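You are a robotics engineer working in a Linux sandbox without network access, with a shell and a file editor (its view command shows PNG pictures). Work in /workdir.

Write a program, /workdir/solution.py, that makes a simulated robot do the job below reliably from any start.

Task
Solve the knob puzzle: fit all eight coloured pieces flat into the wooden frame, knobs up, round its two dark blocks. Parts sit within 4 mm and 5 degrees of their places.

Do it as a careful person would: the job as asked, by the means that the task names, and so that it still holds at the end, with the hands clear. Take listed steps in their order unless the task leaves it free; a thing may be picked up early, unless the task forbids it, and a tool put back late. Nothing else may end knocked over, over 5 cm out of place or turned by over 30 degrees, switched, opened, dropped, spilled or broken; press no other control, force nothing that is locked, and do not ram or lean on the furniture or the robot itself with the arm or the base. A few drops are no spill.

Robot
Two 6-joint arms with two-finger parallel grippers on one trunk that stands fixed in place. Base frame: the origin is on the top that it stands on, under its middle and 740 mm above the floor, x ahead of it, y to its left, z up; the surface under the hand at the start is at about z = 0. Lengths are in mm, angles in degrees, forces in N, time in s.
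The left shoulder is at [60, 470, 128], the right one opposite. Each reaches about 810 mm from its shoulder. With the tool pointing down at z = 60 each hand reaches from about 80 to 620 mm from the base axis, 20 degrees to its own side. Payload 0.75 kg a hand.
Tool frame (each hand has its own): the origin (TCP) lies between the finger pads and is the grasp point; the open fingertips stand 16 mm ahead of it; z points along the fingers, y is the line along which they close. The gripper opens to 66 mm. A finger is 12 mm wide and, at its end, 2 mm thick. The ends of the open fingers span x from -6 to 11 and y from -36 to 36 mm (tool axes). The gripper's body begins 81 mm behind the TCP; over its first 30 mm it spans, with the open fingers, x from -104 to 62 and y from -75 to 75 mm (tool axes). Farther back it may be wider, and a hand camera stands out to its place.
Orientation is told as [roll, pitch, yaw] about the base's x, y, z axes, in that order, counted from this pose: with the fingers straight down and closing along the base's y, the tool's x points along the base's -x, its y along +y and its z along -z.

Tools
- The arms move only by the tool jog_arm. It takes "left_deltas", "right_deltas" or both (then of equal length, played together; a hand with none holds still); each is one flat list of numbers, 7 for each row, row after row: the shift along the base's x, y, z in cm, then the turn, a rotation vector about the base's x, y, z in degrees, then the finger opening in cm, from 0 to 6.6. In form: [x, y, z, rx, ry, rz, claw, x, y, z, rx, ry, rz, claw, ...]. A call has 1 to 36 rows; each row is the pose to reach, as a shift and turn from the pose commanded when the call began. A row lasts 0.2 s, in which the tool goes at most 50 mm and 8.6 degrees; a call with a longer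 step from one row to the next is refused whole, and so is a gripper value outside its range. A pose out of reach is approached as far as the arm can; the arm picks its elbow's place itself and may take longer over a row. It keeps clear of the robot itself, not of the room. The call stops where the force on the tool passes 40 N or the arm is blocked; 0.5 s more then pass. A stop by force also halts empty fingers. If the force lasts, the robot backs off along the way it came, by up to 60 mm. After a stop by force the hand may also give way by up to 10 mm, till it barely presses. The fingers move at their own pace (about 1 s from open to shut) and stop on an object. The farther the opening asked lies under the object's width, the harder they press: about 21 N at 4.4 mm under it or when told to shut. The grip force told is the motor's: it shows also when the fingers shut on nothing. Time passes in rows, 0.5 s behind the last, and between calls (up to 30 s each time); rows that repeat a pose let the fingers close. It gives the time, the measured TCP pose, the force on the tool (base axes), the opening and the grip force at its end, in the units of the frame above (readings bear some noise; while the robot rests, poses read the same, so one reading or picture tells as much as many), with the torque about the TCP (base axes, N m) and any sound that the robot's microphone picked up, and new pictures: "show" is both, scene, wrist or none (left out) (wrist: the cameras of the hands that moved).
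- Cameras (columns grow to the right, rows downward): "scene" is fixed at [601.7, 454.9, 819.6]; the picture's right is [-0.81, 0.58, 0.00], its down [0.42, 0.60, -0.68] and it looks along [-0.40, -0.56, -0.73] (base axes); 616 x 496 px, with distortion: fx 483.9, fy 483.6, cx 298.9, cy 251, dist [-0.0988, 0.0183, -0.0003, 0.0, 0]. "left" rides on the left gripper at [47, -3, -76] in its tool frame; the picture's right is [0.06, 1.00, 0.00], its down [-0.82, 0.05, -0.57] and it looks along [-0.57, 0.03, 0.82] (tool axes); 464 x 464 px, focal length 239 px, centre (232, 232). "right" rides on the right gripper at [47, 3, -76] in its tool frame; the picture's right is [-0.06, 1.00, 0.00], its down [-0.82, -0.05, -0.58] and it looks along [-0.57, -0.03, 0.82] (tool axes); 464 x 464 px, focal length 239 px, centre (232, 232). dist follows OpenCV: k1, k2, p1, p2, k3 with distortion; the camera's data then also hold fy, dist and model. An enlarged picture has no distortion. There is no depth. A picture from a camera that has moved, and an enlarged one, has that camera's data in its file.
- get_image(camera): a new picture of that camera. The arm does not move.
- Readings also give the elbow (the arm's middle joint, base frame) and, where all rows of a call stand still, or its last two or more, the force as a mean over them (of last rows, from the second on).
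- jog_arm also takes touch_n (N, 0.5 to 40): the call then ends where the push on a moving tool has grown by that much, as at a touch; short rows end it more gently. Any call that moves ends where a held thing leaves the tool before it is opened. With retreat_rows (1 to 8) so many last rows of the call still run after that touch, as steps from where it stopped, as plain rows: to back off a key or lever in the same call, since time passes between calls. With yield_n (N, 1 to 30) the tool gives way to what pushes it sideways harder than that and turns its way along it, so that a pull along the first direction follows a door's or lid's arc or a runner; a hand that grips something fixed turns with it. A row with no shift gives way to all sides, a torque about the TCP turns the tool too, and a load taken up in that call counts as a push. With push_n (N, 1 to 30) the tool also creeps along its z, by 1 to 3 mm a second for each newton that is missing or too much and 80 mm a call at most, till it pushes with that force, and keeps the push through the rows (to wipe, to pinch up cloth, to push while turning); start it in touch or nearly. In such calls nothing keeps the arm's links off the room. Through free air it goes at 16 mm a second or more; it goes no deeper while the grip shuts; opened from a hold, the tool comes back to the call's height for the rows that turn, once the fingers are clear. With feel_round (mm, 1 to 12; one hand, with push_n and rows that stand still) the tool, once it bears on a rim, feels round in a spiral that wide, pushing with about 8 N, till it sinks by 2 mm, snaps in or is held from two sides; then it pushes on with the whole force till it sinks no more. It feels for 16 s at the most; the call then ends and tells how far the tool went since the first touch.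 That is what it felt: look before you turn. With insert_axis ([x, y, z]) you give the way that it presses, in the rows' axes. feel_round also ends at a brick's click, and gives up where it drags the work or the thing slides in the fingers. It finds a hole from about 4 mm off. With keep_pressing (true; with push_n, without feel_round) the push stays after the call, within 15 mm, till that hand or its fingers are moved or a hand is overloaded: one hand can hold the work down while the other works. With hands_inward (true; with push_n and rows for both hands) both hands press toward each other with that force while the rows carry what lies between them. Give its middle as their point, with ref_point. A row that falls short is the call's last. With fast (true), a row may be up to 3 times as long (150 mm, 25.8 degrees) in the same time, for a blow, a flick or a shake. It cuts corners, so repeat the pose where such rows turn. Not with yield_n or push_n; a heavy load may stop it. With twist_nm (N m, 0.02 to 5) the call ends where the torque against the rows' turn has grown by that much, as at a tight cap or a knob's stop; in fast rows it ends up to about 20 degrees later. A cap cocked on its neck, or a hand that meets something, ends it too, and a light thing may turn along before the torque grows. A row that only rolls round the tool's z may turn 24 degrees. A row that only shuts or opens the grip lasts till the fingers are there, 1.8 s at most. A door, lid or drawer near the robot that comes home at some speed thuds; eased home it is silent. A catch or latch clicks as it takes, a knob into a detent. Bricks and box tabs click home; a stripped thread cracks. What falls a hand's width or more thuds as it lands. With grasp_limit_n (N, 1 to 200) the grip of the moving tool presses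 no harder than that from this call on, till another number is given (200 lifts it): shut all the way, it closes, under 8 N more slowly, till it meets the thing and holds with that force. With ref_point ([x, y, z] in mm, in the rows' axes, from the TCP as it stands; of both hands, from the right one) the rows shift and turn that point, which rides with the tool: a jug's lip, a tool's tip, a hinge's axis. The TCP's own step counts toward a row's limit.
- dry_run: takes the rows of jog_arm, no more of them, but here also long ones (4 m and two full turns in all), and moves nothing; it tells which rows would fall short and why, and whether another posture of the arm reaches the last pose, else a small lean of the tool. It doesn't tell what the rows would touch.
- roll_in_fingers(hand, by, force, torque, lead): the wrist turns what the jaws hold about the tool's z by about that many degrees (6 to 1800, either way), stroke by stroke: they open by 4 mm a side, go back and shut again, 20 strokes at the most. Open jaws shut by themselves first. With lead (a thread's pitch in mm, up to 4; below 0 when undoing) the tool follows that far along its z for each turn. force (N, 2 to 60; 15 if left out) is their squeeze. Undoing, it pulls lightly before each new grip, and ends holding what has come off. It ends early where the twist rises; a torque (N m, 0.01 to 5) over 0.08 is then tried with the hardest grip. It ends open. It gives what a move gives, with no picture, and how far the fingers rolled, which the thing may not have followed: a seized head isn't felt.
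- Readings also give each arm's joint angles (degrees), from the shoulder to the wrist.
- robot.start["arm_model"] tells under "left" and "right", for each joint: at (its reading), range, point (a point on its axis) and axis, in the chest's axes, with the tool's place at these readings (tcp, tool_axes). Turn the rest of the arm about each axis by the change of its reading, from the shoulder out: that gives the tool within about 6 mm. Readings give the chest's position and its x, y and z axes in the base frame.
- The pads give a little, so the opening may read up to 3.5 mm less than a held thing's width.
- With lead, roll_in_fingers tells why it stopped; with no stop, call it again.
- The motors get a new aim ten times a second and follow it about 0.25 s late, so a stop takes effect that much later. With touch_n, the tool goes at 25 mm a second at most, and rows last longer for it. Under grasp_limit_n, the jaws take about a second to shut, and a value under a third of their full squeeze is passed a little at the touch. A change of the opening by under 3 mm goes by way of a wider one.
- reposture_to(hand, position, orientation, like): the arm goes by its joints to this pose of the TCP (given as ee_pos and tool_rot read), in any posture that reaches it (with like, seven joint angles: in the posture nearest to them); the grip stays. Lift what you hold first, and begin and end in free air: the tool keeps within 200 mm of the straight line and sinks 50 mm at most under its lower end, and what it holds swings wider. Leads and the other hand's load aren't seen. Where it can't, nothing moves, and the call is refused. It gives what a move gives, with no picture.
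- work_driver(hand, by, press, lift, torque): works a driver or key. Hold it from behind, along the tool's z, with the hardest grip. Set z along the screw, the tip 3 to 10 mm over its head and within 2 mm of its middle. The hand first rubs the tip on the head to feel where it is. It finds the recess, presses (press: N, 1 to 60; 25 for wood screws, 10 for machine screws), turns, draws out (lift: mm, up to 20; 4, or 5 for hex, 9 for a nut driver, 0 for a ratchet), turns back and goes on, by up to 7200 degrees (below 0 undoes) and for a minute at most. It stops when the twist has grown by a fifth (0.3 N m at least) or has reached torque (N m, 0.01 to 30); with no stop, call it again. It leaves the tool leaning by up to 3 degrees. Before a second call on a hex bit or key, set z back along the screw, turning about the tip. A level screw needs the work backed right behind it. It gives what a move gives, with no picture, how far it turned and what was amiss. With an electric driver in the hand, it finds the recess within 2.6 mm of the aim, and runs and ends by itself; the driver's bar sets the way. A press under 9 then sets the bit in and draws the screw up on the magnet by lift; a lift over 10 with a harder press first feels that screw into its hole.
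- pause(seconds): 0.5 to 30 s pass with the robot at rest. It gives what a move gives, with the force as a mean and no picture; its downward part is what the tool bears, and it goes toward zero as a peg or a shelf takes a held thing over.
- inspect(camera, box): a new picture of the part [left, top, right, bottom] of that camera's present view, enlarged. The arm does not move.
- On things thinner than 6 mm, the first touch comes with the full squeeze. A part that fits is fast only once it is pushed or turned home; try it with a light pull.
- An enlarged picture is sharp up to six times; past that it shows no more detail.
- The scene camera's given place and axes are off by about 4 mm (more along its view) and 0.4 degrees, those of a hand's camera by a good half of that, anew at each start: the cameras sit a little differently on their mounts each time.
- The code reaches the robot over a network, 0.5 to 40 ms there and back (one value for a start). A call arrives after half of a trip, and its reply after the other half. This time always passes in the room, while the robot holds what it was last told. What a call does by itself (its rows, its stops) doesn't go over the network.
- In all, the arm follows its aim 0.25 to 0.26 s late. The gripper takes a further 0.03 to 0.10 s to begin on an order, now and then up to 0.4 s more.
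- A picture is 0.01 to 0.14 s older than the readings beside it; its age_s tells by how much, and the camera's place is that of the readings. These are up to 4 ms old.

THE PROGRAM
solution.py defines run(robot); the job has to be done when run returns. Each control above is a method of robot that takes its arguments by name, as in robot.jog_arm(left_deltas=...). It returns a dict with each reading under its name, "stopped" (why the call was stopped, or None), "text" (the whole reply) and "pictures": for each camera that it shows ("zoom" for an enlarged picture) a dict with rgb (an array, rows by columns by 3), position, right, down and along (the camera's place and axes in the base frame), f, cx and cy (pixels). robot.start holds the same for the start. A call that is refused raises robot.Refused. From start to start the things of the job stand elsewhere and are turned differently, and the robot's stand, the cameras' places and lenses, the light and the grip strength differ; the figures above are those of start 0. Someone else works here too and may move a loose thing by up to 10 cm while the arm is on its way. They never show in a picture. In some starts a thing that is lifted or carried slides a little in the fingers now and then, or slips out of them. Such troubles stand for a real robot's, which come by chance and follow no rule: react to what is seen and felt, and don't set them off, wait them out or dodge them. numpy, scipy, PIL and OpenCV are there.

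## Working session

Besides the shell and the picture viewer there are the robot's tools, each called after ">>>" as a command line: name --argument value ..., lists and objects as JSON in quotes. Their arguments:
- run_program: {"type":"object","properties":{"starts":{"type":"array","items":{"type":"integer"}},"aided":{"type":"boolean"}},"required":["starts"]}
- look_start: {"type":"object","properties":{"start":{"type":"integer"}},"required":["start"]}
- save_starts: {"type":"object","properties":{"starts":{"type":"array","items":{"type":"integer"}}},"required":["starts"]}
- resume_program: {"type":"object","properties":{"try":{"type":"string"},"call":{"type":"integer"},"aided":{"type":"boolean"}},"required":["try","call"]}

Start 0 reads:
t: 0.0
left_ee_pos: [287.7, -6.4, 210.6]
left_tool_rot: [1.0, 0.5, -0.5]
left_ft_force: [0.0, 1.1, -1.0]
left_wrist_torque: [-0.02, -0.01, 0.01]
left_opening: 66.0
left_grip_force: 0.0
left_joint angles: [64.4, 44.6, 0.0, 23.8, 0.1, 112.7, 63.9]
left_elbow: [169.6, 241.5, 300.4]
right_ee_pos: [370.0, -337.7, 282.9]
right_tool_rot: [-0.5, 1.0, 0.3]
right_ft_force: [-0.3, -0.1, 0.0]
right_wrist_torque: [0.01, 0.01, 0.01]
right_opening: 65.9
right_grip_force: 0.1
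right_joint angles: [23.1, -2.6, 0.0, 82.6, 0.0, 101.2, 22.8]
right_elbow: [100.7, -452.7, 430.9]
chest position: [-0.1, -0.0, 128.2]
chest axes: [[1.0, 0.0004, 0.0], [-0.0004, 1.0, 0.0], [0.0, 0.0, 1.0]]
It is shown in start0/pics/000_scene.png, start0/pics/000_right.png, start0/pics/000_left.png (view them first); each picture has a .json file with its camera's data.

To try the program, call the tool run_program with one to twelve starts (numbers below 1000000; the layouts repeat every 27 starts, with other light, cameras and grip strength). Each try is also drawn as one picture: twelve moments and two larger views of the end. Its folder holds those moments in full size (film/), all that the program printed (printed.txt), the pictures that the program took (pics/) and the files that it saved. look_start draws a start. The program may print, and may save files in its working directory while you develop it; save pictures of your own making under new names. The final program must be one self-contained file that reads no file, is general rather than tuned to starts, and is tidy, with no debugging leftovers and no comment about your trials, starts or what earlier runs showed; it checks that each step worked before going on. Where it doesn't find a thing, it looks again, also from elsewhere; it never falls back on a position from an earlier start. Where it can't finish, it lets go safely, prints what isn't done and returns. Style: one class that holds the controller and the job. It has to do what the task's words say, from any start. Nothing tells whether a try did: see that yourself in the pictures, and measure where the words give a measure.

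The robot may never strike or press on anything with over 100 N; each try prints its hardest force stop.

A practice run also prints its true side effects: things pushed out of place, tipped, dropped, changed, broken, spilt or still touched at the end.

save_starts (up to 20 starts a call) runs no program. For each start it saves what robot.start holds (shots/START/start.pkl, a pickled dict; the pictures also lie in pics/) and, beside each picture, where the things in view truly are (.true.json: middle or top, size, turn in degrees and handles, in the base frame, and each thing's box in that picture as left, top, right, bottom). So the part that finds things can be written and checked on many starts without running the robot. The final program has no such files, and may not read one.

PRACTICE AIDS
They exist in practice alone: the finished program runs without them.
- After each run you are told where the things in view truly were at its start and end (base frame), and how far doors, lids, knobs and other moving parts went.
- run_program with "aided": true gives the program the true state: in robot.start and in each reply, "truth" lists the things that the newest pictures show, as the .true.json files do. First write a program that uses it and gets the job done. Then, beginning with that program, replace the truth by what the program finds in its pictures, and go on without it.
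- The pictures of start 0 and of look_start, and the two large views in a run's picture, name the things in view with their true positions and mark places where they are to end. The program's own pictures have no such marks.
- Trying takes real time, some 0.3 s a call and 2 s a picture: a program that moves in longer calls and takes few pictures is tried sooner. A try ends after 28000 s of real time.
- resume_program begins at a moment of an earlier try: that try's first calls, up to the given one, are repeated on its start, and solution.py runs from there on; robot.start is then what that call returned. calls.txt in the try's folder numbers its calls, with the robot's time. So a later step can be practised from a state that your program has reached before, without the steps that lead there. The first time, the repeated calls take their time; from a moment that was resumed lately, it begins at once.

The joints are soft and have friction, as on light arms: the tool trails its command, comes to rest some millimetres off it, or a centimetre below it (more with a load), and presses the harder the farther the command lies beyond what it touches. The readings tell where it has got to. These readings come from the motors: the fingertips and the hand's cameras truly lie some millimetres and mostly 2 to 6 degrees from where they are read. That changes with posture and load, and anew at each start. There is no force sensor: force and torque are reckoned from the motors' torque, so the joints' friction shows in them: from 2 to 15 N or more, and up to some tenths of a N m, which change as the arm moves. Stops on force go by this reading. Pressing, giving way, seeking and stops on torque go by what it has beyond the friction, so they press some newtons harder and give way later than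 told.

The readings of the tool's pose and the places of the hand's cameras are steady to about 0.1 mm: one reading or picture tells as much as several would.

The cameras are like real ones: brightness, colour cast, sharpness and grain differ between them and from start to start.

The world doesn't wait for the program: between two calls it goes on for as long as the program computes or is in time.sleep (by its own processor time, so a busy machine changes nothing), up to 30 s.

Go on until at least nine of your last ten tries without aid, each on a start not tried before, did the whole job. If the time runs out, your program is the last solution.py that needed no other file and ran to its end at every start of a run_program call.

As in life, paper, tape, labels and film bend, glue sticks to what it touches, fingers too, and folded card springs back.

```bash
cd /workdir; ls -laR . | head -50; cat start0/pics/*.json; nproc; free -g; python3 -c "import cv2, numpy, scipy; print(cv2.__version__, numpy.__version__, scipy.__version__)"; python3 --version
```

```text
.:
total 16
drwxr-xr-x  4 agent agent 4096 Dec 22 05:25 .
drwxr-xr-x 22 root  root  4096 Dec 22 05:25 ..
drwxr-xr-x  2 agent agent 4096 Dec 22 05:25 pics
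drwxr-xr-x  3 agent agent 4096 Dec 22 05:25 start0

./pics:
total 8
drwxr-xr-x 2 agent agent 4096 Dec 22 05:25 .
drwxr-xr-x 4 agent agent 4096 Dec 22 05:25 ..

./start0:
total 12
drwxr-xr-x 3 agent agent 4096 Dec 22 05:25 .
drwxr-xr-x 4 agent agent 4096 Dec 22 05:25 ..
drwxr-xr-x 2 agent agent 4096 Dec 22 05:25 pics

./start0/pics:
total 912
drwxr-xr-x 2 agent agent   4096 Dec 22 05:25 .
drwxr-xr-x 3 agent agent   4096 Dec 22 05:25 ..
-rw-r--r-- 1 agent agent    193 Jan  1  1970 000_left.json
-rw-r--r-- 1 agent agent 264312 Jan  1  1970 000_left.png
-rw-r--r-- 1 agent agent    194 Jan  1  1970 000_right.json
-rw-r--r-- 1 agent agent 243428 Jan  1  1970 000_right.png
-rw-r--r-- 1 agent agent    269 Jan  1  1970 000_scene.json
-rw-r--r-- 1 agent agent 399231 Jan  1  1970 000_scene.png
{"position": [240.8, -11.0, 287.8], "right": [-0.05, 0.9986, 0.0186], "down": [0.8219, 0.0306, 0.5689], "along": [0.5674, 0.0436, -0.8223], "f": 238.9, "cx": 232.0, "cy": 232.0, "age_s": 0.116}{"position": [324.1, -332.9, 359.9], "right": [0.056, 0.9984, -0.0089], "down": [0.8266, -0.0413, 0.5614], "along": [0.56, -0.0389, -0.8276], "f": 238.9, "cx": 232.0, "cy": 232.0, "age_s": 0.12}{"position": [601.7, 454.9, 819.6], "right": [-0.815, 0.5794, 0.0], "down": [0.4236, 0.5959, -0.6822], "along": [-0.3953, -0.556, -0.7311], "f": 483.9, "cx": 298.9, "cy": 251.0, "fy": 483.6, "dist": [-0.0988, 0.0183, -0.0003, 0.0, 0], "model": "radial", "age_s": 0.101}2
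               total        used        free      shared  buff/cache   available
Mem:               3           0           3           0           0           3
Swap:              0           0           0
4.12.0 2.3.5 1.16.1
Python 3.13.15
```

View /workdir/start0/pics/000_scene.png

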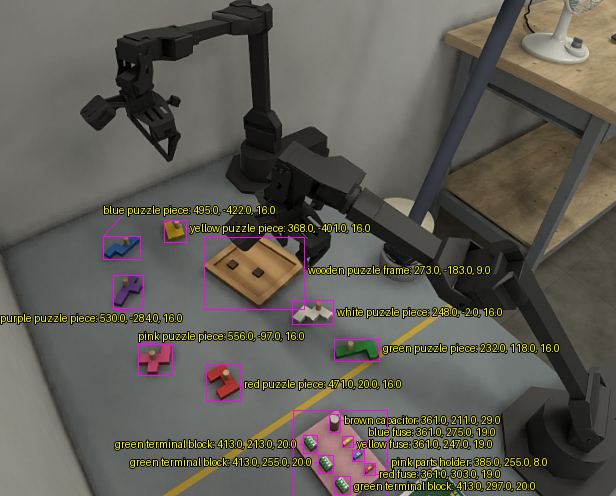

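View /workdir/start0/pics/000_left.png

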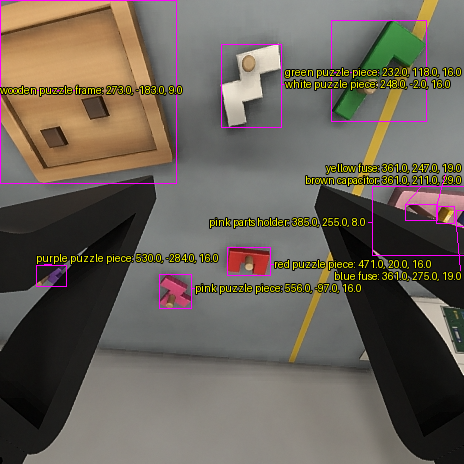

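View /workdir/start0/pics/000_right.png

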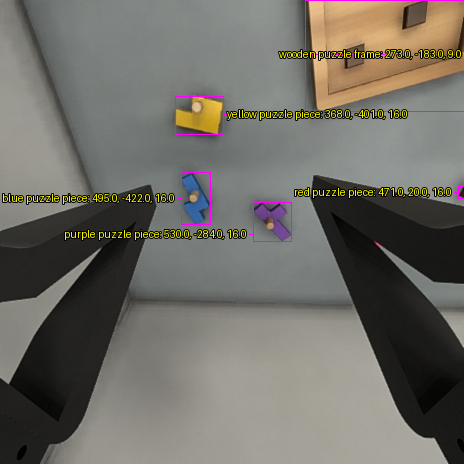

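>>> save_starts --starts '[0,1,2,3,4,5,6,7,8,9,10,11,12,13,14,15,16,17,18,19]'

```text
shots/0: start.pkl, pics/000_scene.true.json, pics/000_right.true.json, pics/000_left.true.json
shots/1: start.pkl, pics/000_scene.true.json, pics/000_right.true.json, pics/000_left.true.json
shots/2: start.pkl, pics/000_scene.true.json, pics/000_right.true.json, pics/000_left.true.json
shots/3: start.pkl, pics/000_scene.true.json, pics/000_right.true.json, pics/000_left.true.json
shots/4: start.pkl, pics/000_scene.true.json, pics/000_right.true.json, pics/000_left.true.json
shots/5: start.pkl, pics/000_scene.true.json, pics/000_right.true.json, pics/000_left.true.json
shots/6: start.pkl, pics/000_scene.true.json, pics/000_right.true.json, pics/000_left.true.json
shots/7: start.pkl, pics/000_scene.true.json, pics/000_right.true.json, pics/000_left.true.json
shots/8: start.pkl, pics/000_scene.true.json, pics/000_right.true.json, pics/000_left.true.json
shots/9: start.pkl, pics/000_scene.true.json, pics/000_right.true.json, pics/000_left.true.json
shots/10: start.pkl, pics/000_scene.true.json, pics/000_right.true.json, pics/000_left.true.json
shots/11: start.pkl, pics/000_scene.true.json, pics/000_right.true.json, pics/000_left.true.json
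shots/12: start.pkl, pics/000_scene.true.json, pics/000_right.true.json, pics/000_left.true.json
shots/13: start.pkl, pics/000_scene.true.json, pics/000_right.true.json, pics/000_left.true.json
shots/14: start.pkl, pics/000_scene.true.json, pics/000_right.true.json, pics/000_left.true.json
shots/15: start.pkl, pics/000_scene.true.json, pics/000_right.true.json, pics/000_left.true.json
shots/16: start.pkl, pics/000_scene.true.json, pics/000_right.true.json, pics/000_left.true.json
shots/17: start.pkl, pics/000_scene.true.json, pics/000_right.true.json, pics/000_left.true.json
shots/18: start.pkl, pics/000_scene.true.json, pics/000_right.true.json, pics/000_left.true.json
shots/19: start.pkl, pics/000_scene.true.json, pics/000_right.true.json, pics/000_left.true.json
```

>>> look_start --start 1

```text
t: 0.0
left_ee_pos: [396.3, 468.5, 289.0]
left_tool_rot: [0.0, 1.2, 0.0]
left_ft_force: [-0.3, 0.9, -0.1]
left_wrist_torque: [0.04, 0.05, 0.01]
left_opening: 66.4
left_grip_force: 0.0
left_joint angles: [0.3, -2.5, 0.0, 81.3, 0.0, 102.5, 0.3]
left_elbow: [104.6, 469.6, 430.7]
right_ee_pos: [381.7, -417.4, 296.6]
right_tool_rot: [-0.2, 1.0, 0.1]
right_ft_force: [-0.7, 0.5, 0.3]
right_wrist_torque: [-0.03, -0.02, 0.01]
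right_opening: 65.9
right_grip_force: 0.2
right_joint angles: [9.3, -4.3, 0.0, 81.9, -0.1, 103.5, 9.1]
right_elbow: [96.0, -463.6, 432.1]
chest position: [0.0, -0.0, 128.0]
chest axes: [[1.0, 0.0, 0.0], [0.0, 1.0, 0.0], [0.0, 0.0, 1.0]]
pictures: runs/002_start1/pics/000_scene.png, runs/002_start1/pics/000_right.png, runs/002_start1/pics/000_left.png
```

>>> save_starts --starts '[20,21,22,23,24,25,26]'

```text
shots/20: start.pkl, pics/000_scene.true.json, pics/000_right.true.json, pics/000_left.true.json
shots/21: start.pkl, pics/000_scene.true.json, pics/000_right.true.json, pics/000_left.true.json
shots/22: start.pkl, pics/000_scene.true.json, pics/000_right.true.json, pics/000_left.true.json
shots/23: start.pkl, pics/000_scene.true.json, pics/000_right.true.json, pics/000_left.true.json
shots/24: start.pkl, pics/000_scene.true.json, pics/000_right.true.json, pics/000_left.true.json
shots/25: start.pkl, pics/000_scene.true.json, pics/000_right.true.json, pics/000_left.true.json
shots/26: start.pkl, pics/000_scene.true.json, pics/000_right.true.json, pics/000_left.true.json
```

```bash
cd /workdir; ls -R shots/0; cat shots/0/pics/000_scene.true.json; echo; python3 -c "
import pickle
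d=pickle.load(open('shots/0/start.pkl','rb'))
for k,v in d.items():
    if k=='pictures':
        for c,p in v.items(): print(c,{a:(b if a!='rgb' else b.shape) for a,b in p.items()})
    else: print(k,repr(v))
"
```

```text
shots/0:
pics
start.pkl

shots/0/pics:
000_left.json
000_left.png
000_left.true.json
000_right.json
000_right.png
000_right.true.json
000_scene.json
000_scene.png
000_scene.true.json
{"time_s": 0.0, "things": [{"name": "wooden puzzle frame", "centre": [273.0, -183.0, 9.0], "size": [172.0, 152.0, 18.0], "yaw": 104.0, "tilt": 0, "foot_top_z": [0.0, 18.0], "box": [204, 237, 304, 309]}, {"name": "red puzzle piece", "centre": [471.0, 20.0, 16.0], "size": [59.0, 39.0, 32.0], "yaw": -92.0, "tilt": 0, "foot_top_z": [0.0, 32.0], "box": [206, 364, 240, 401]}, {"name": "blue puzzle piece", "centre": [495.0, -422.0, 16.0], "size": [39.0, 79.0, 32.0], "yaw": -67.0, "tilt": 0, "foot_top_z": [0.0, 32.0], "box": [103, 236, 140, 259]}, {"name": "yellow puzzle piece", "centre": [368.0, -401.0, 16.0], "size": [39.0, 59.0, 32.0], "yaw": -13.0, "tilt": 0, "foot_top_z": [0.0, 32.0], "box": [164, 220, 186, 242]}, {"name": "green puzzle piece", "centre": [232.0, 118.0, 16.0], "size": [79.0, 39.0, 32.0], "yaw": -21.0, "tilt": 0, "foot_top_z": [0.0, 32.0], "box": [334, 339, 379, 361]}, {"name": "pink puzzle piece", "centre": [556.0, -97.0, 16.0], "size": [59.0, 59.0, 32.0], "yaw": 57.0, "tilt": 0, "foot_top_z": [0.0, 32.0], "box": [138, 344, 172, 375]}, {"name": "purple puzzle piece", "centre": [530.0, -284.0, 16.0], "size": [39.0, 79.0, 32.0], "yaw": 131.0, "tilt": 0, "foot_top_z": [0.0, 32.0], "box": [113, 275, 143, 308]}, {"name": "white puzzle piece", "centre": [248.0, -2.0, 16.0], "size": [59.0, 59.0, 32.0], "yaw": 16.0, "tilt": 0, "foot_top_z": [0.0, 32.0], "box": [292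, 300, 333, 324]}, {"name": "brown capacitor", "centre": [361.0, 211.0, 29.0], "size": [18.0, 18.0, 39.0], "yaw": -90.0, "tilt": 0, "foot_top_z": [9.0, 48.0], "box": [329, 414, 340, 432]}, {"name": "green terminal block", "centre": [413.0, 213.0, 20.0], "size": [22.0, 13.0, 24.0], "yaw": -90.0, "tilt": 0, "foot_top_z": [8.0, 32.0], "box": [303, 435, 317, 453]}, {"name": "yellow fuse", "centre": [361.0, 247.0, 19.0], "size": [5.0, 19.0, 20.0], "yaw": -90.0, "tilt": 0, "foot_top_z": [10.0, 29.0], "box": [342, 436, 353, 447]}, {"name": "pink parts holder", "centre": [385.0, 255.0, 8.0], "size": [132.0, 96.0, 16.0], "yaw": -90.0, "tilt": 0, "foot_top_z": [0.0, 16.0], "box": [293, 410, 387, 509]}, {"name": "green terminal block", "centre": [413.0, 255.0, 20.0], "size": [22.0, 13.0, 24.0], "yaw": -90.0, "tilt": 0, "foot_top_z": [8.0, 32.0], "box": [318, 455, 333, 473]}, {"name": "blue fuse", "centre": [361.0, 275.0, 19.0], "size": [5.0, 19.0, 20.0], "yaw": -90.0, "tilt": 0, "foot_top_z": [10.0, 29.0], "box": [352, 450, 364, 461]}, {"name": "red fuse", "centre": [361.0, 303.0, 19.0], "size": [5.0, 19.0, 20.0], "yaw": -90.0, "tilt": 0, "foot_top_z": [10.0, 29.0], "box": [364, 463, 375, 475]}, {"name": "green terminal block", "centre": [413.0, 297.0, 20.0], "size": [22.0, 13.0, 24.0], "yaw": -90.0, "tilt": 0, "foot_top_z": [8.0, 32.0], "box": [334, 476, 350, 494]}]}
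stopped None
text 't: 0.0\nleft_ee_pos: [287.7, -6.4, 210.6]\nleft_tool_rot: [1.0, 0.5, -0.5]\nleft_ft_force: [0.0, 1.1, -1.0]\nleft_wrist_torque: [-0.02, -0.01, 0.01]\nleft_opening: 66.0\nleft_grip_force: 0.0\nleft_joint angles: [64.4, 44.6, 0.0, 23.8, 0.1, 112.7, 63.9]\nleft_elbow: [169.6, 241.5, 300.4]\nright_ee_pos: [370.0, -337.7, 282.9]\nright_tool_rot: [-0.5, 1.0, 0.3]\nright_ft_force: [-0.3, -0.1, 0.0]\nright_wrist_torque: [0.01, 0.01, 0.01]\nright_opening: 65.9\nright_grip_force: 0.1\nright_joint angles: [23.1, -2.6, 0.0, 82.6, 0.0, 101.2, 22.8]\nright_elbow: [100.7, -452.7, 430.9]\nchest position: [-0.1, -0.0, 128.2]\nchest axes: [[1.0, 0.0004, 0.0], [-0.0004, 1.0, 0.0], [0.0, 0.0, 1.0]]'
t 0.0
left_ee_pos [287.7, -6.4, 210.6]
left_tool_rot [1.0, 0.5, -0.5]
left_ft_force [0.0, 1.1, -1.0]
left_wrist_torque [-0.02, -0.01, 0.01]
left_opening 66.0
left_grip_force 0.0
left_joint angles [64.4, 44.6, 0.0, 23.8, 0.1, 112.7, 63.9]
left_elbow [169.6, 241.5, 300.4]
right_ee_pos [370.0, -337.7, 282.9]
right_tool_rot [-0.5, 1.0, 0.3]
right_ft_force [-0.3, -0.1, 0.0]
right_wrist_torque [0.01, 0.01, 0.01]
right_opening 65.9
right_grip_force 0.1
right_joint angles [23.1, -2.6, 0.0, 82.6, 0.0, 101.2, 22.8]
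right_elbow [100.7, -452.7, 430.9]
chest position [-0.1, -0.0, 128.2]
chest axes [[1.0, 0.0004, 0.0], [-0.0004, 1.0, 0.0], [0.0, 0.0, 1.0]]
scene {'position': array([601.7, 454.9, 819.6]), 'right': array([-0.815 ,  0.5794,  0.    ]), 'down': array([ 0.4236,  0.5959, -0.6822]), 'along': array([-0.3953, -0.556 , -0.7311]), 'f': 483.9, 'cx': 298.9, 'cy': 251.0, 'fy': 483.6, 'dist': array([-0.0988,  0.0183, -0.0003,  0.    ,  0.    ]), 'model': 'radial', 'age_s': 0.101, 'rgb': (496, 616, 3)}
right {'position': array([ 324.1, -332.9,  359.9]), 'right': array([ 0.056 ,  0.9984, -0.0089]), 'down': array([ 0.8266, -0.0413,  0.5614]), 'along': array([ 0.56  , -0.0389, -0.8276]), 'f': 238.9, 'cx': 232.0, 'cy': 232.0, 'age_s': 0.12, 'rgb': (464, 464, 3)}
left {'position': array([240.8, -11. , 287.8]), 'right': array([-0.05  ,  0.9986,  0.0186]), 'down': array([0.8219, 0.0306, 0.5689]), 'along': array([ 0.5674,  0.0436, -0.8223]), 'f': 238.9, 'cx': 232.0, 'cy': 232.0, 'age_s': 0.116, 'rgb': (464, 464, 3)}
arm_model {'left': {'at': [64.44, 44.6, 0.0, 23.81, 0.07, 112.75, 63.93], 'range': [[-175.0, 175.0], [-104.0, 70.0], [0.0, 0.0], [2.0, 178.0], [-175.0, 175.0], [-105.0, 126.0], [-175.0, 175.0]], 'point': [[60.0, 470.0, -48.0], [60.0, 470.0, 0.0], [60.0, 470.0, 0.0], [169.2, 241.7, 171.8], [249.4, 74.0, 245.5], [289.5, -9.9, 282.3], [288.5, -8.1, 177.5]], 'axis': [[0.0, 0.0, -1.0], [0.9022, 0.4314, 0.0], [0.0, 0.0, 0.0], [0.9022, 0.4314, 0.0], [-0.4011, 0.8388, -0.3681], [0.9024, 0.431, -0.0011], [0.0097, -0.0176, 0.9998]], 'slides': [False, False, False, False, False, False, False], 'tcp': [287.6, -6.4, 82.6], 'tool_axes': [[-0.9999, 0.0086, 0.009], [0.0087, 0.9998, 0.0175], [-0.0089, 0.0176, -0.9998]]}, 'right': {'at': [23.14, -2.65, 0.0, 82.6, -0.04, 101.19, 22.83], 'range': [[-175.0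, 175.0], [-104.0, 70.0], [0.0, 0.0], [2.0, 178.0], [-175.0, 175.0], [-105.0, 126.0], [-175.0, 175.0]], 'point': [[60.0, -470.0, -48.0], [60.0, -470.0, 0.0], [60.0, -470.0, 0.0], [101.9, -452.1, 302.5], [283.0, -374.7, 337.4], [373.6, -336.0, 354.8], [371.7, -336.9, 250.1]], 'axis': [[0.0, 0.0, 1.0], [-0.3929, 0.9196, 0.0], [0.0, 0.0, 0.0], [-0.3929, 0.9196, 0.0], [0.9054, 0.3869, 0.1745], [-0.3928, 0.9196, -0.0007], [-0.018, -0.0085, -0.9998]], 'slides': [False, False, False, False, False, False, False], 'tcp': [370.1, -337.7, 155.1], 'tool_axes': [[-0.9998, -0.0044, 0.0172], [-0.0046, 1.0, -0.0084], [-0.0172, -0.0085, -0.9998]]}}
```

View /workdir/runs/002_start1/pics/000_scene.png

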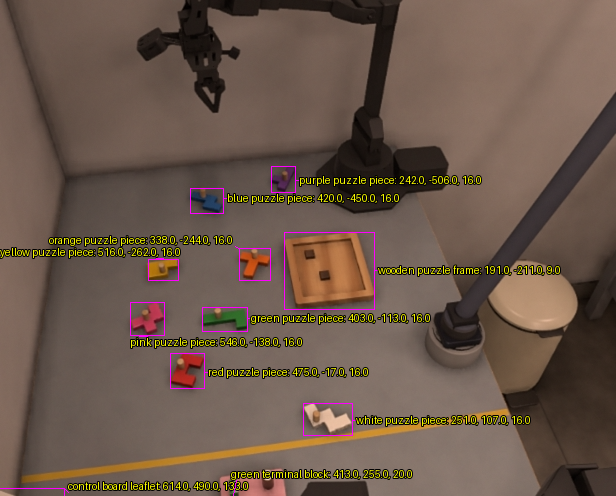

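```bash
cd /workdir; cat > survey.py <<'E'
import pickle, json, numpy as np
from PIL import Image
for s in range(27):
    d=pickle.load(open(f'shots/{s}/start.pkl','rb'))
    th={}
    for c in ['scene','left','right']:
        for t in json.load(open(f'shots/{s}/pics/000_{c}.true.json'))['things']:
            if 'puzzle' in t['name']: th[t['name']]=t
    print(s,'L',d['left_ee_pos'],d['left_tool_rot'],'R',d['right_ee_pos'],d['right_tool_rot'],'cam',d['pictures']['scene']['position'],d['pictures']['scene']['f'],d['pictures']['scene']['rgb'].shape, d['pictures']['right']['f'])
    print('    ',' | '.join(f"{n.split()[0]} {t['centre'][0]:.0f},{t['centre'][1]:.0f},{t['centre'][2]:.0f} {t['size'][0]:.0f}x{t['size'][1]:.0f} {t['yaw']:.0f}" for n,t in sorted(th.items())))
for k in range(3):
    im=Image.new('RGB',(616*3,496*3))
    for i in range(9):
        d=pickle.load(open(f'shots/{k*9+i}/start.pkl','rb'))
        im.paste(Image.fromarray(d['pictures']['scene']['rgb']),((i%3)*616,(i//3)*496))
    im.save(f'pics/m{k}.png')
E
python3 survey.py
```

```text
0 L [287.7, -6.4, 210.6] [1.0, 0.5, -0.5] R [370.0, -337.7, 282.9] [-0.5, 1.0, 0.3] cam [601.7 454.9 819.6] 483.9 (496, 616, 3) 238.9
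     blue 495,-422,16 39x79 -67 | green 232,118,16 79x39 -21 | pink 556,-97,16 59x59 57 | purple 530,-284,16 39x79 131 | red 471,20,16 59x39 -92 | white 248,-2,16 59x59 16 | wooden 273,-183,9 172x152 104 | yellow 368,-401,16 39x59 -13
1 L [396.3, 468.5, 289.0] [0.0, 1.2, 0.0] R [381.7, -417.4, 296.6] [-0.2, 1.0, 0.1] cam [371.9 596.7 928.4] 621.4 (496, 616, 3) 238.9
     blue 420,-450,16 39x79 63 | green 403,-113,16 79x39 1 | orange 338,-244,16 59x59 158 | pink 546,-138,16 59x59 108 | purple 242,-506,16 39x79 -26 | red 475,-17,16 59x39 68 | white 251,107,16 59x59 -164 | wooden 191,-211,9 172x152 90 | yellow 516,-262,16 39x59 -87
2 L [396.3, 469.3, 290.0] [0.1, 1.1, -0.3] R [273.8, -379.5, 296.8] [-0.3, 0.9, 0.1] cam [-542.  -375.4  697.3] 477.5 (496, 616, 3) 238.9
     blue 493,-186,16 39x79 -24 | green 143,0,16 79x39 67 | orange 413,-84,16 59x59 119 | pink 244,-184,16 59x59 -12 | purple 184,-581,16 39x79 -65 | red 192,-328,16 59x39 140 | white 290,-11,16 59x59 -117 | wooden 346,-352,9 172x152 102 | yellow 585,-407,16 39x59 -108
3 L [348.4, 50.3, 208.7] [1.1, 0.8, -0.4] R [280.3, -216.0, 301.7] [-0.9, 0.7, 0.2] cam [513.4 305.3 826.3] 563.3 (496, 616, 3) 238.9
     blue 507,-351,16 39x79 158 | green 412,-22,16 79x39 -178 | orange 270,-359,16 59x59 -165 | pink 557,-161,16 59x59 19 | purple 243,-506,16 39x79 -61 | red 409,98,16 59x39 55 | white 265,79,16 59x59 123 | wooden 365,-190,9 172x152 -90 | yellow 369,-355,16 39x59 42
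4 L [396.1, 471.6, 267.7] [0.0, 1.0, 0.1] R [284.7, -348.2, 273.9] [-0.5, 0.7, 0.1] cam [-341.7 -454.   716.8] 616.7 (496, 616, 3) 238.9
     blue 386,-350,16 39x79 176 | green 184,-276,16 79x39 65 | orange 515,-293,16 59x59 161 | pink 505,-81,16 59x59 -30 | purple 318,-380,16 39x79 -173 | red 350,118,16 59x39 84 | white 111,41,16 59x59 138 | wooden 325,-179,9 172x152 92 | yellow 325,-25,16 39x59 -55
5 L [282.1, 60.6, 265.5] [1.1, 0.6, -0.3] R [325.9, -316.2, 291.0] [-0.5, 0.8, 0.2] cam [374.1 674.9 614.6] 598.3 (496, 616, 3) 238.9
     blue 485,-346,16 39x79 -6 | green 223,147,16 79x39 135 | orange 131,-330,16 59x59 1 | pink 506,-43,16 59x59 -177 | purple 241,-360,16 39x79 -97 | red 390,23,16 59x39 -15 | white 197,32,16 59x59 99 | wooden 292,-188,9 172x152 6 | yellow 424,-454,16 39x59 -152
6 L [286.8, 6.2, 208.7] [1.1, 0.6, -0.5] R [368.1, -340.6, 263.2] [-0.5, 1.0, 0.1] cam [451.7 868.9 929.5] 621.4 (496, 616, 3) 238.9
     blue 431,-508,16 39x79 -157 | green 350,7,16 79x39 25 | orange 551,-190,16 59x59 -77 | pink 153,76,16 59x59 -118 | purple 382,-371,16 39x79 -73 | red 584,56,16 59x39 -84 | white 578,-95,16 59x59 99 | wooden 365,-190,9 172x152 -90 | yellow 266,-514,16 39x59 8
7 L [350.8, 29.9, 209.3] [1.1, 0.8, -0.4] R [341.2, -240.3, 212.9] [-0.7, 0.7, 0.3] cam [-118.3 -383.3  838. ] 571.6 (496, 616, 3) 238.9
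     blue 277,-343,16 39x79 140 | green 300,5,16 79x39 -87 | orange 211,-179,16 59x59 150 | pink 389,62,16 59x59 79 | purple 112,-311,16 39x79 49 | red 165,-44,16 59x39 63 | white 535,46,16 59x59 -161 | wooden 387,-153,9 172x152 11 | yellow 543,-299,16 39x59 153
8 L [287.6, -10.7, 213.2] [0.5, 0.3, -0.5] R [325.8, -350.4, 275.2] [-0.5, 0.9, 0.3] cam [620.8 492.2 750.4] 483.9 (496, 616, 3) 238.9
     blue 269,-484,16 39x79 14 | green 145,80,16 79x39 125 | orange 187,-278,16 59x59 14 | pink 547,36,16 59x59 5 | purple 392,-324,16 39x79 48 | red 159,-192,16 59x39 -115 | white 494,-171,16 59x59 -78 | wooden 353,-144,9 172x152 -100 | yellow 509,-478,16 39x59 -165
9 L [287.4, 15.1, 209.8] [1.2, 0.6, -0.4] R [297.9, -294.2, 329.6] [-0.6, 0.8, 0.1] cam [ 355.6 1038.4 1402.8] 621.4 (496, 616, 3) 238.9
     blue 44,-253,16 39x79 -42 | green 188,86,16 79x39 -23 | orange 214,-175,16 59x59 -119 | pink 307,125,16 59x59 -142 | purple 434,-532,16 39x79 127 | red 374,-83,16 59x39 -14 | white 453,12,16 59x59 135 | wooden 391,-332,9 172x152 -91 | yellow 274,-79,16 39x59 162
10 L [349.6, 39.7, 209.7] [1.1, 0.8, -0.4] R [281.9, -308.9, 318.6] [-0.7, 0.7, 0.3] cam [  69.   751.3 1449.5] 621.4 (496, 616, 3) 238.9
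     blue 571,-353,16 39x79 -83 | green 223,-174,16 79x39 46 | orange 318,-282,16 59x59 100 | pink 321,-115,16 59x59 33 | purple 215,-372,16 39x79 86 | red 241,1,16 59x39 -40 | white 512,48,16 59x59 143 | wooden 521,-178,9 172x152 77 | yellow 297,-437,16 39x59 80
11 L [348.9, 45.8, 209.3] [1.1, 0.9, -0.4] R [293.2, -197.6, 283.1] [-0.8, 0.7, 0.3] cam [626.  362.9 841. ] 481.1 (496, 616, 3) 238.9
     blue 471,-435,16 39x79 -168 | green 607,18,16 79x39 -173 | orange 240,-314,16 59x59 108 | pink 116,6,16 59x59 5 | purple 371,-235,16 39x79 -27 | red 497,4,16 59x39 131 | white 412,118,16 59x59 -57 | wooden 533,-235,9 172x152 93 | yellow 293,-40,16 39x59 178
12 L [351.2, 28.7, 208.9] [1.2, 0.8, -0.3] R [331.6, -377.0, 296.8] [-0.4, 1.0, 0.1] cam [-159.7 -371.6  763.6] 466.8 (496, 616, 3) 238.9
     blue 511,-308,16 39x79 126 | green 626,-94,16 79x39 -99 | orange 121,-289,16 59x59 -115 | pink 416,-12,16 59x59 -31 | purple 443,-436,16 39x79 -36 | red 324,40,16 59x39 142 | white 497,-177,16 59x59 -53 | wooden 334,-268,9 172x152 19 | yellow 227,-437,16 39x59 -165
13 L [287.2, -10.4, 210.0] [1.1, 0.6, -0.5] R [390.4, -455.4, 246.9] [0.0, 1.0, 0.0] cam [550.4 572.3 626.5] 488.6 (496, 616, 3) 238.9
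     blue 532,-313,16 39x79 163 | green 212,57,16 79x39 -103 | orange 119,-182,16 59x59 -124 | pink 390,-18,16 59x59 -68 | purple 407,-499,16 39x79 155 | red 280,-129,16 59x39 156 | white 491,-128,16 59x59 168 | wooden 355,-295,9 172x152 -87 | yellow 500,-217,16 39x59 40
14 L [394.5, 471.5, 202.6] [0.0, 1.0, 0.0] R [302.0, -393.5, 315.9] [-0.3, 0.9, 0.1] cam [248.9 748.1 807.7] 471.5 (496, 616, 3) 238.9
     blue 80,-279,16 39x79 88 | green 179,-137,16 79x39 -110 | orange 236,-523,16 59x59 157 | pink 136,16,16 59x59 -161 | purple 144,-581,16 39x79 -3 | red 359,-35,16 59x39 -88 | white 235,6,16 59x59 -39 | wooden 403,-288,9 172x152 -36 | yellow 328,-610,16 39x59 10
15 L [287.6, -7.2, 209.6] [1.2, 0.6, -0.5] R [331.7, -407.9, 234.5] [-0.2, 1.0, 0.1] cam [459.4 801.4 774.9] 621.4 (496, 616, 3) 238.9
     blue 365,-419,16 39x79 -30 | green 293,-32,16 79x39 32 | orange 265,-490,16 59x59 -179 | pink 407,-54,16 59x59 -176 | purple 152,-166,16 39x79 103 | red 233,-267,16 59x39 -79 | white 379,78,16 59x59 -9 | wooden 436,-264,9 172x152 -165 | yellow 245,-168,16 39x59 166
16 L [350.8, 30.4, 208.7] [1.1, 0.8, -0.3] R [334.5, -250.0, 272.2] [-0.7, 0.9, 0.4] cam [ 435.1 1011.2 1277.2] 621.4 (496, 616, 3) 238.9
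     blue 523,-337,16 39x79 -13 | green 279,45,16 79x39 -3 | orange 263,-445,16 59x59 52 | pink 523,-235,16 59x59 40 | purple 406,-400,16 39x79 104 | red 407,10,16 59x39 -82 | white 484,-7,16 59x59 175 | wooden 354,-176,9 172x152 -75
17 L [286.9, 12.5, 209.8] [1.2, 0.6, -0.6] R [298.3, -293.4, 322.3] [-0.6, 0.9, 0.3] cam [543.9 464.3 696.8] 494.2 (496, 616, 3) 238.9
     blue 473,-339,16 39x79 130 | green 142,-17,16 79x39 63 | orange 193,-409,16 59x59 1 | pink 539,75,16 59x59 -126 | purple 362,-509,16 39x79 18 | red 442,-210,16 59x39 47 | white 361,30,16 59x59 128 | wooden 267,-180,9 172x152 8 | yellow 261,-15,16 39x59 -71
18 L [395.6, 470.3, 259.4] [0.1, 1.2, 0.3] R [251.6, -377.9, 265.9] [-0.4, 0.8, 0.0] cam [378.1 701.8 827.9] 621.4 (496, 616, 3) 238.9
     blue 400,-402,16 39x79 -26 | green 224,-107,16 79x39 -84 | orange 260,-489,16 59x59 -41 | pink 143,-98,16 59x59 -31 | purple 221,-360,16 39x79 -59 | red 148,98,16 59x39 -71 | white 333,33,16 59x59 -163 | wooden 367,-206,9 172x152 -164 | yellow 149,-244,16 39x59 83
19 L [350.3, 31.6, 209.4] [1.1, 0.8, -0.5] R [288.9, -203.5, 308.3] [-0.8, 0.8, 0.3] cam [-136.2  779.4  894.6] 621.4 (496, 616, 3) 238.9
     blue 270,-505,16 39x79 -151 | green 274,116,16 79x39 -176 | orange 213,-360,16 59x59 -155 | pink 212,-178,16 59x59 -143 | purple 395,-308,16 39x79 -163 | red 196,-48,16 59x39 128 | white 392,145,16 59x59 148 | wooden 369,-71,9 172x152 86 | yellow 16,-181,16 39x59 15
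20 L [287.7, -5.7, 208.5] [1.2, 0.6, -0.4] R [335.2, -448.4, 288.5] [-0.1, 0.9, 0.0] cam [ 526.9 1236.  1073.8] 621.4 (496, 616, 3) 238.9
     blue 181,-314,16 39x79 -94 | green 113,38,16 79x39 157 | orange 381,-369,16 59x59 92 | pink 519,-337,16 59x59 84 | purple 528,-459,16 39x79 -44 | red 227,-137,16 59x39 -96 | white 448,2,16 59x59 -18 | wooden 369,-174,9 172x152 -96 | yellow 547,-193,16 39x59 82
21 L [395.7, 470.3, 250.7] [0.1, 1.1, -0.3] R [389.6, -390.7, 257.3] [-0.3, 1.1, 0.1] cam [534.8 787.6 754.2] 621.4 (496, 616, 3) 238.9
     blue 342,-347,16 39x79 169 | green 390,-87,16 79x39 129 | orange 501,-492,16 59x59 40 | pink 174,-117,16 59x59 122 | purple 225,-426,16 39x79 118 | red 307,-194,16 59x39 -10 | white 623,-64,16 59x59 -104 | wooden 498,-319,9 172x152 124 | yellow 236,-280,16 39x59 -26
22 L [392.6, 614.1, 198.0] [-0.6, 1.5, 0.5] R [335.4, -359.4, 308.3] [-0.4, 1.0, 0.2] cam [366.4 834.6 935.7] 621.4 (496, 616, 3) 238.9
     blue 219,-369,16 39x79 -69 | green 189,41,16 79x39 87 | orange 628,-324,16 59x59 84 | pink 336,3,16 59x59 -46 | purple 214,-184,16 39x79 129 | red 500,121,16 59x39 -172 | white 608,9,16 59x59 -49 | wooden 379,-218,9 172x152 176 | yellow 560,-96,16 39x59 171
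23 L [396.5, 468.9, 293.3] [0.1, 1.1, 0.0] R [267.2, -370.9, 299.1] [-0.3, 0.9, 0.1] cam [-558.5 -312.6  735.3] 517.3 (496, 616, 3) 238.9
     blue 121,-254,16 39x79 -159 | green 165,-61,16 79x39 -165 | orange 224,-468,16 59x59 45 | pink 169,95,16 59x59 -96 | purple 417,-394,16 39x79 124 | red 405,86,16 59x39 -72 | white 464,-131,16 59x59 -104 | wooden 285,-198,9 172x152 171 | yellow 287,-371,16 39x59 -5
24 L [396.0, 468.4, 257.6] [0.1, 1.1, 0.0] R [305.8, -397.5, 264.1] [-0.3, 0.8, 0.1] cam [-750.9 -366.5  923.6] 621.4 (496, 616, 3) 238.9
     blue 231,-403,16 39x79 145 | green 246,18,16 79x39 19 | orange 525,-366,16 59x59 -4 | pink 556,-257,16 59x59 -158 | purple 303,-506,16 39x79 166 | red 232,-152,16 59x39 -137 | white 530,-151,16 59x59 -57 | wooden 388,-200,9 172x152 -90 | yellow 438,-342,16 39x59 85
25 L [287.1, 13.4, 210.0] [1.1, 0.6, -0.5] R [274.6, -350.9, 298.2] [-0.5, 0.8, 0.1] cam [422.2 595.3 649.2] 481.3 (496, 616, 3) 238.9
     blue 456,-466,16 39x79 -179 | green 156,80,16 79x39 13 | orange 342,-389,16 59x59 10 | pink 220,-213,16 59x59 -32 | purple 239,-391,16 39x79 109 | red 479,158,16 59x39 -77 | white 336,81,16 59x59 36 | wooden 407,-164,9 172x152 161 | yellow 235,-84,16 39x59 63
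26 L [396.4, 468.8, 288.2] [0.0, 1.1, 0.0] R [320.4, -469.9, 295.2] [0.1, 0.9, -0.2] cam [ 629.6  815.9 1159.2] 621.4 (496, 616, 3) 238.9
     blue 263,-435,16 39x79 -115 | green 361,77,16 79x39 -56 | orange 511,-452,16 59x59 -180 | pink 409,-184,16 59x59 -44 | purple 375,-510,16 39x79 -177 | red 311,-17,16 59x39 -23 | white 522,-65,16 59x59 -26 | wooden 219,-261,9 172x152 -23 | yellow 497,-307,16 39x59 31
```

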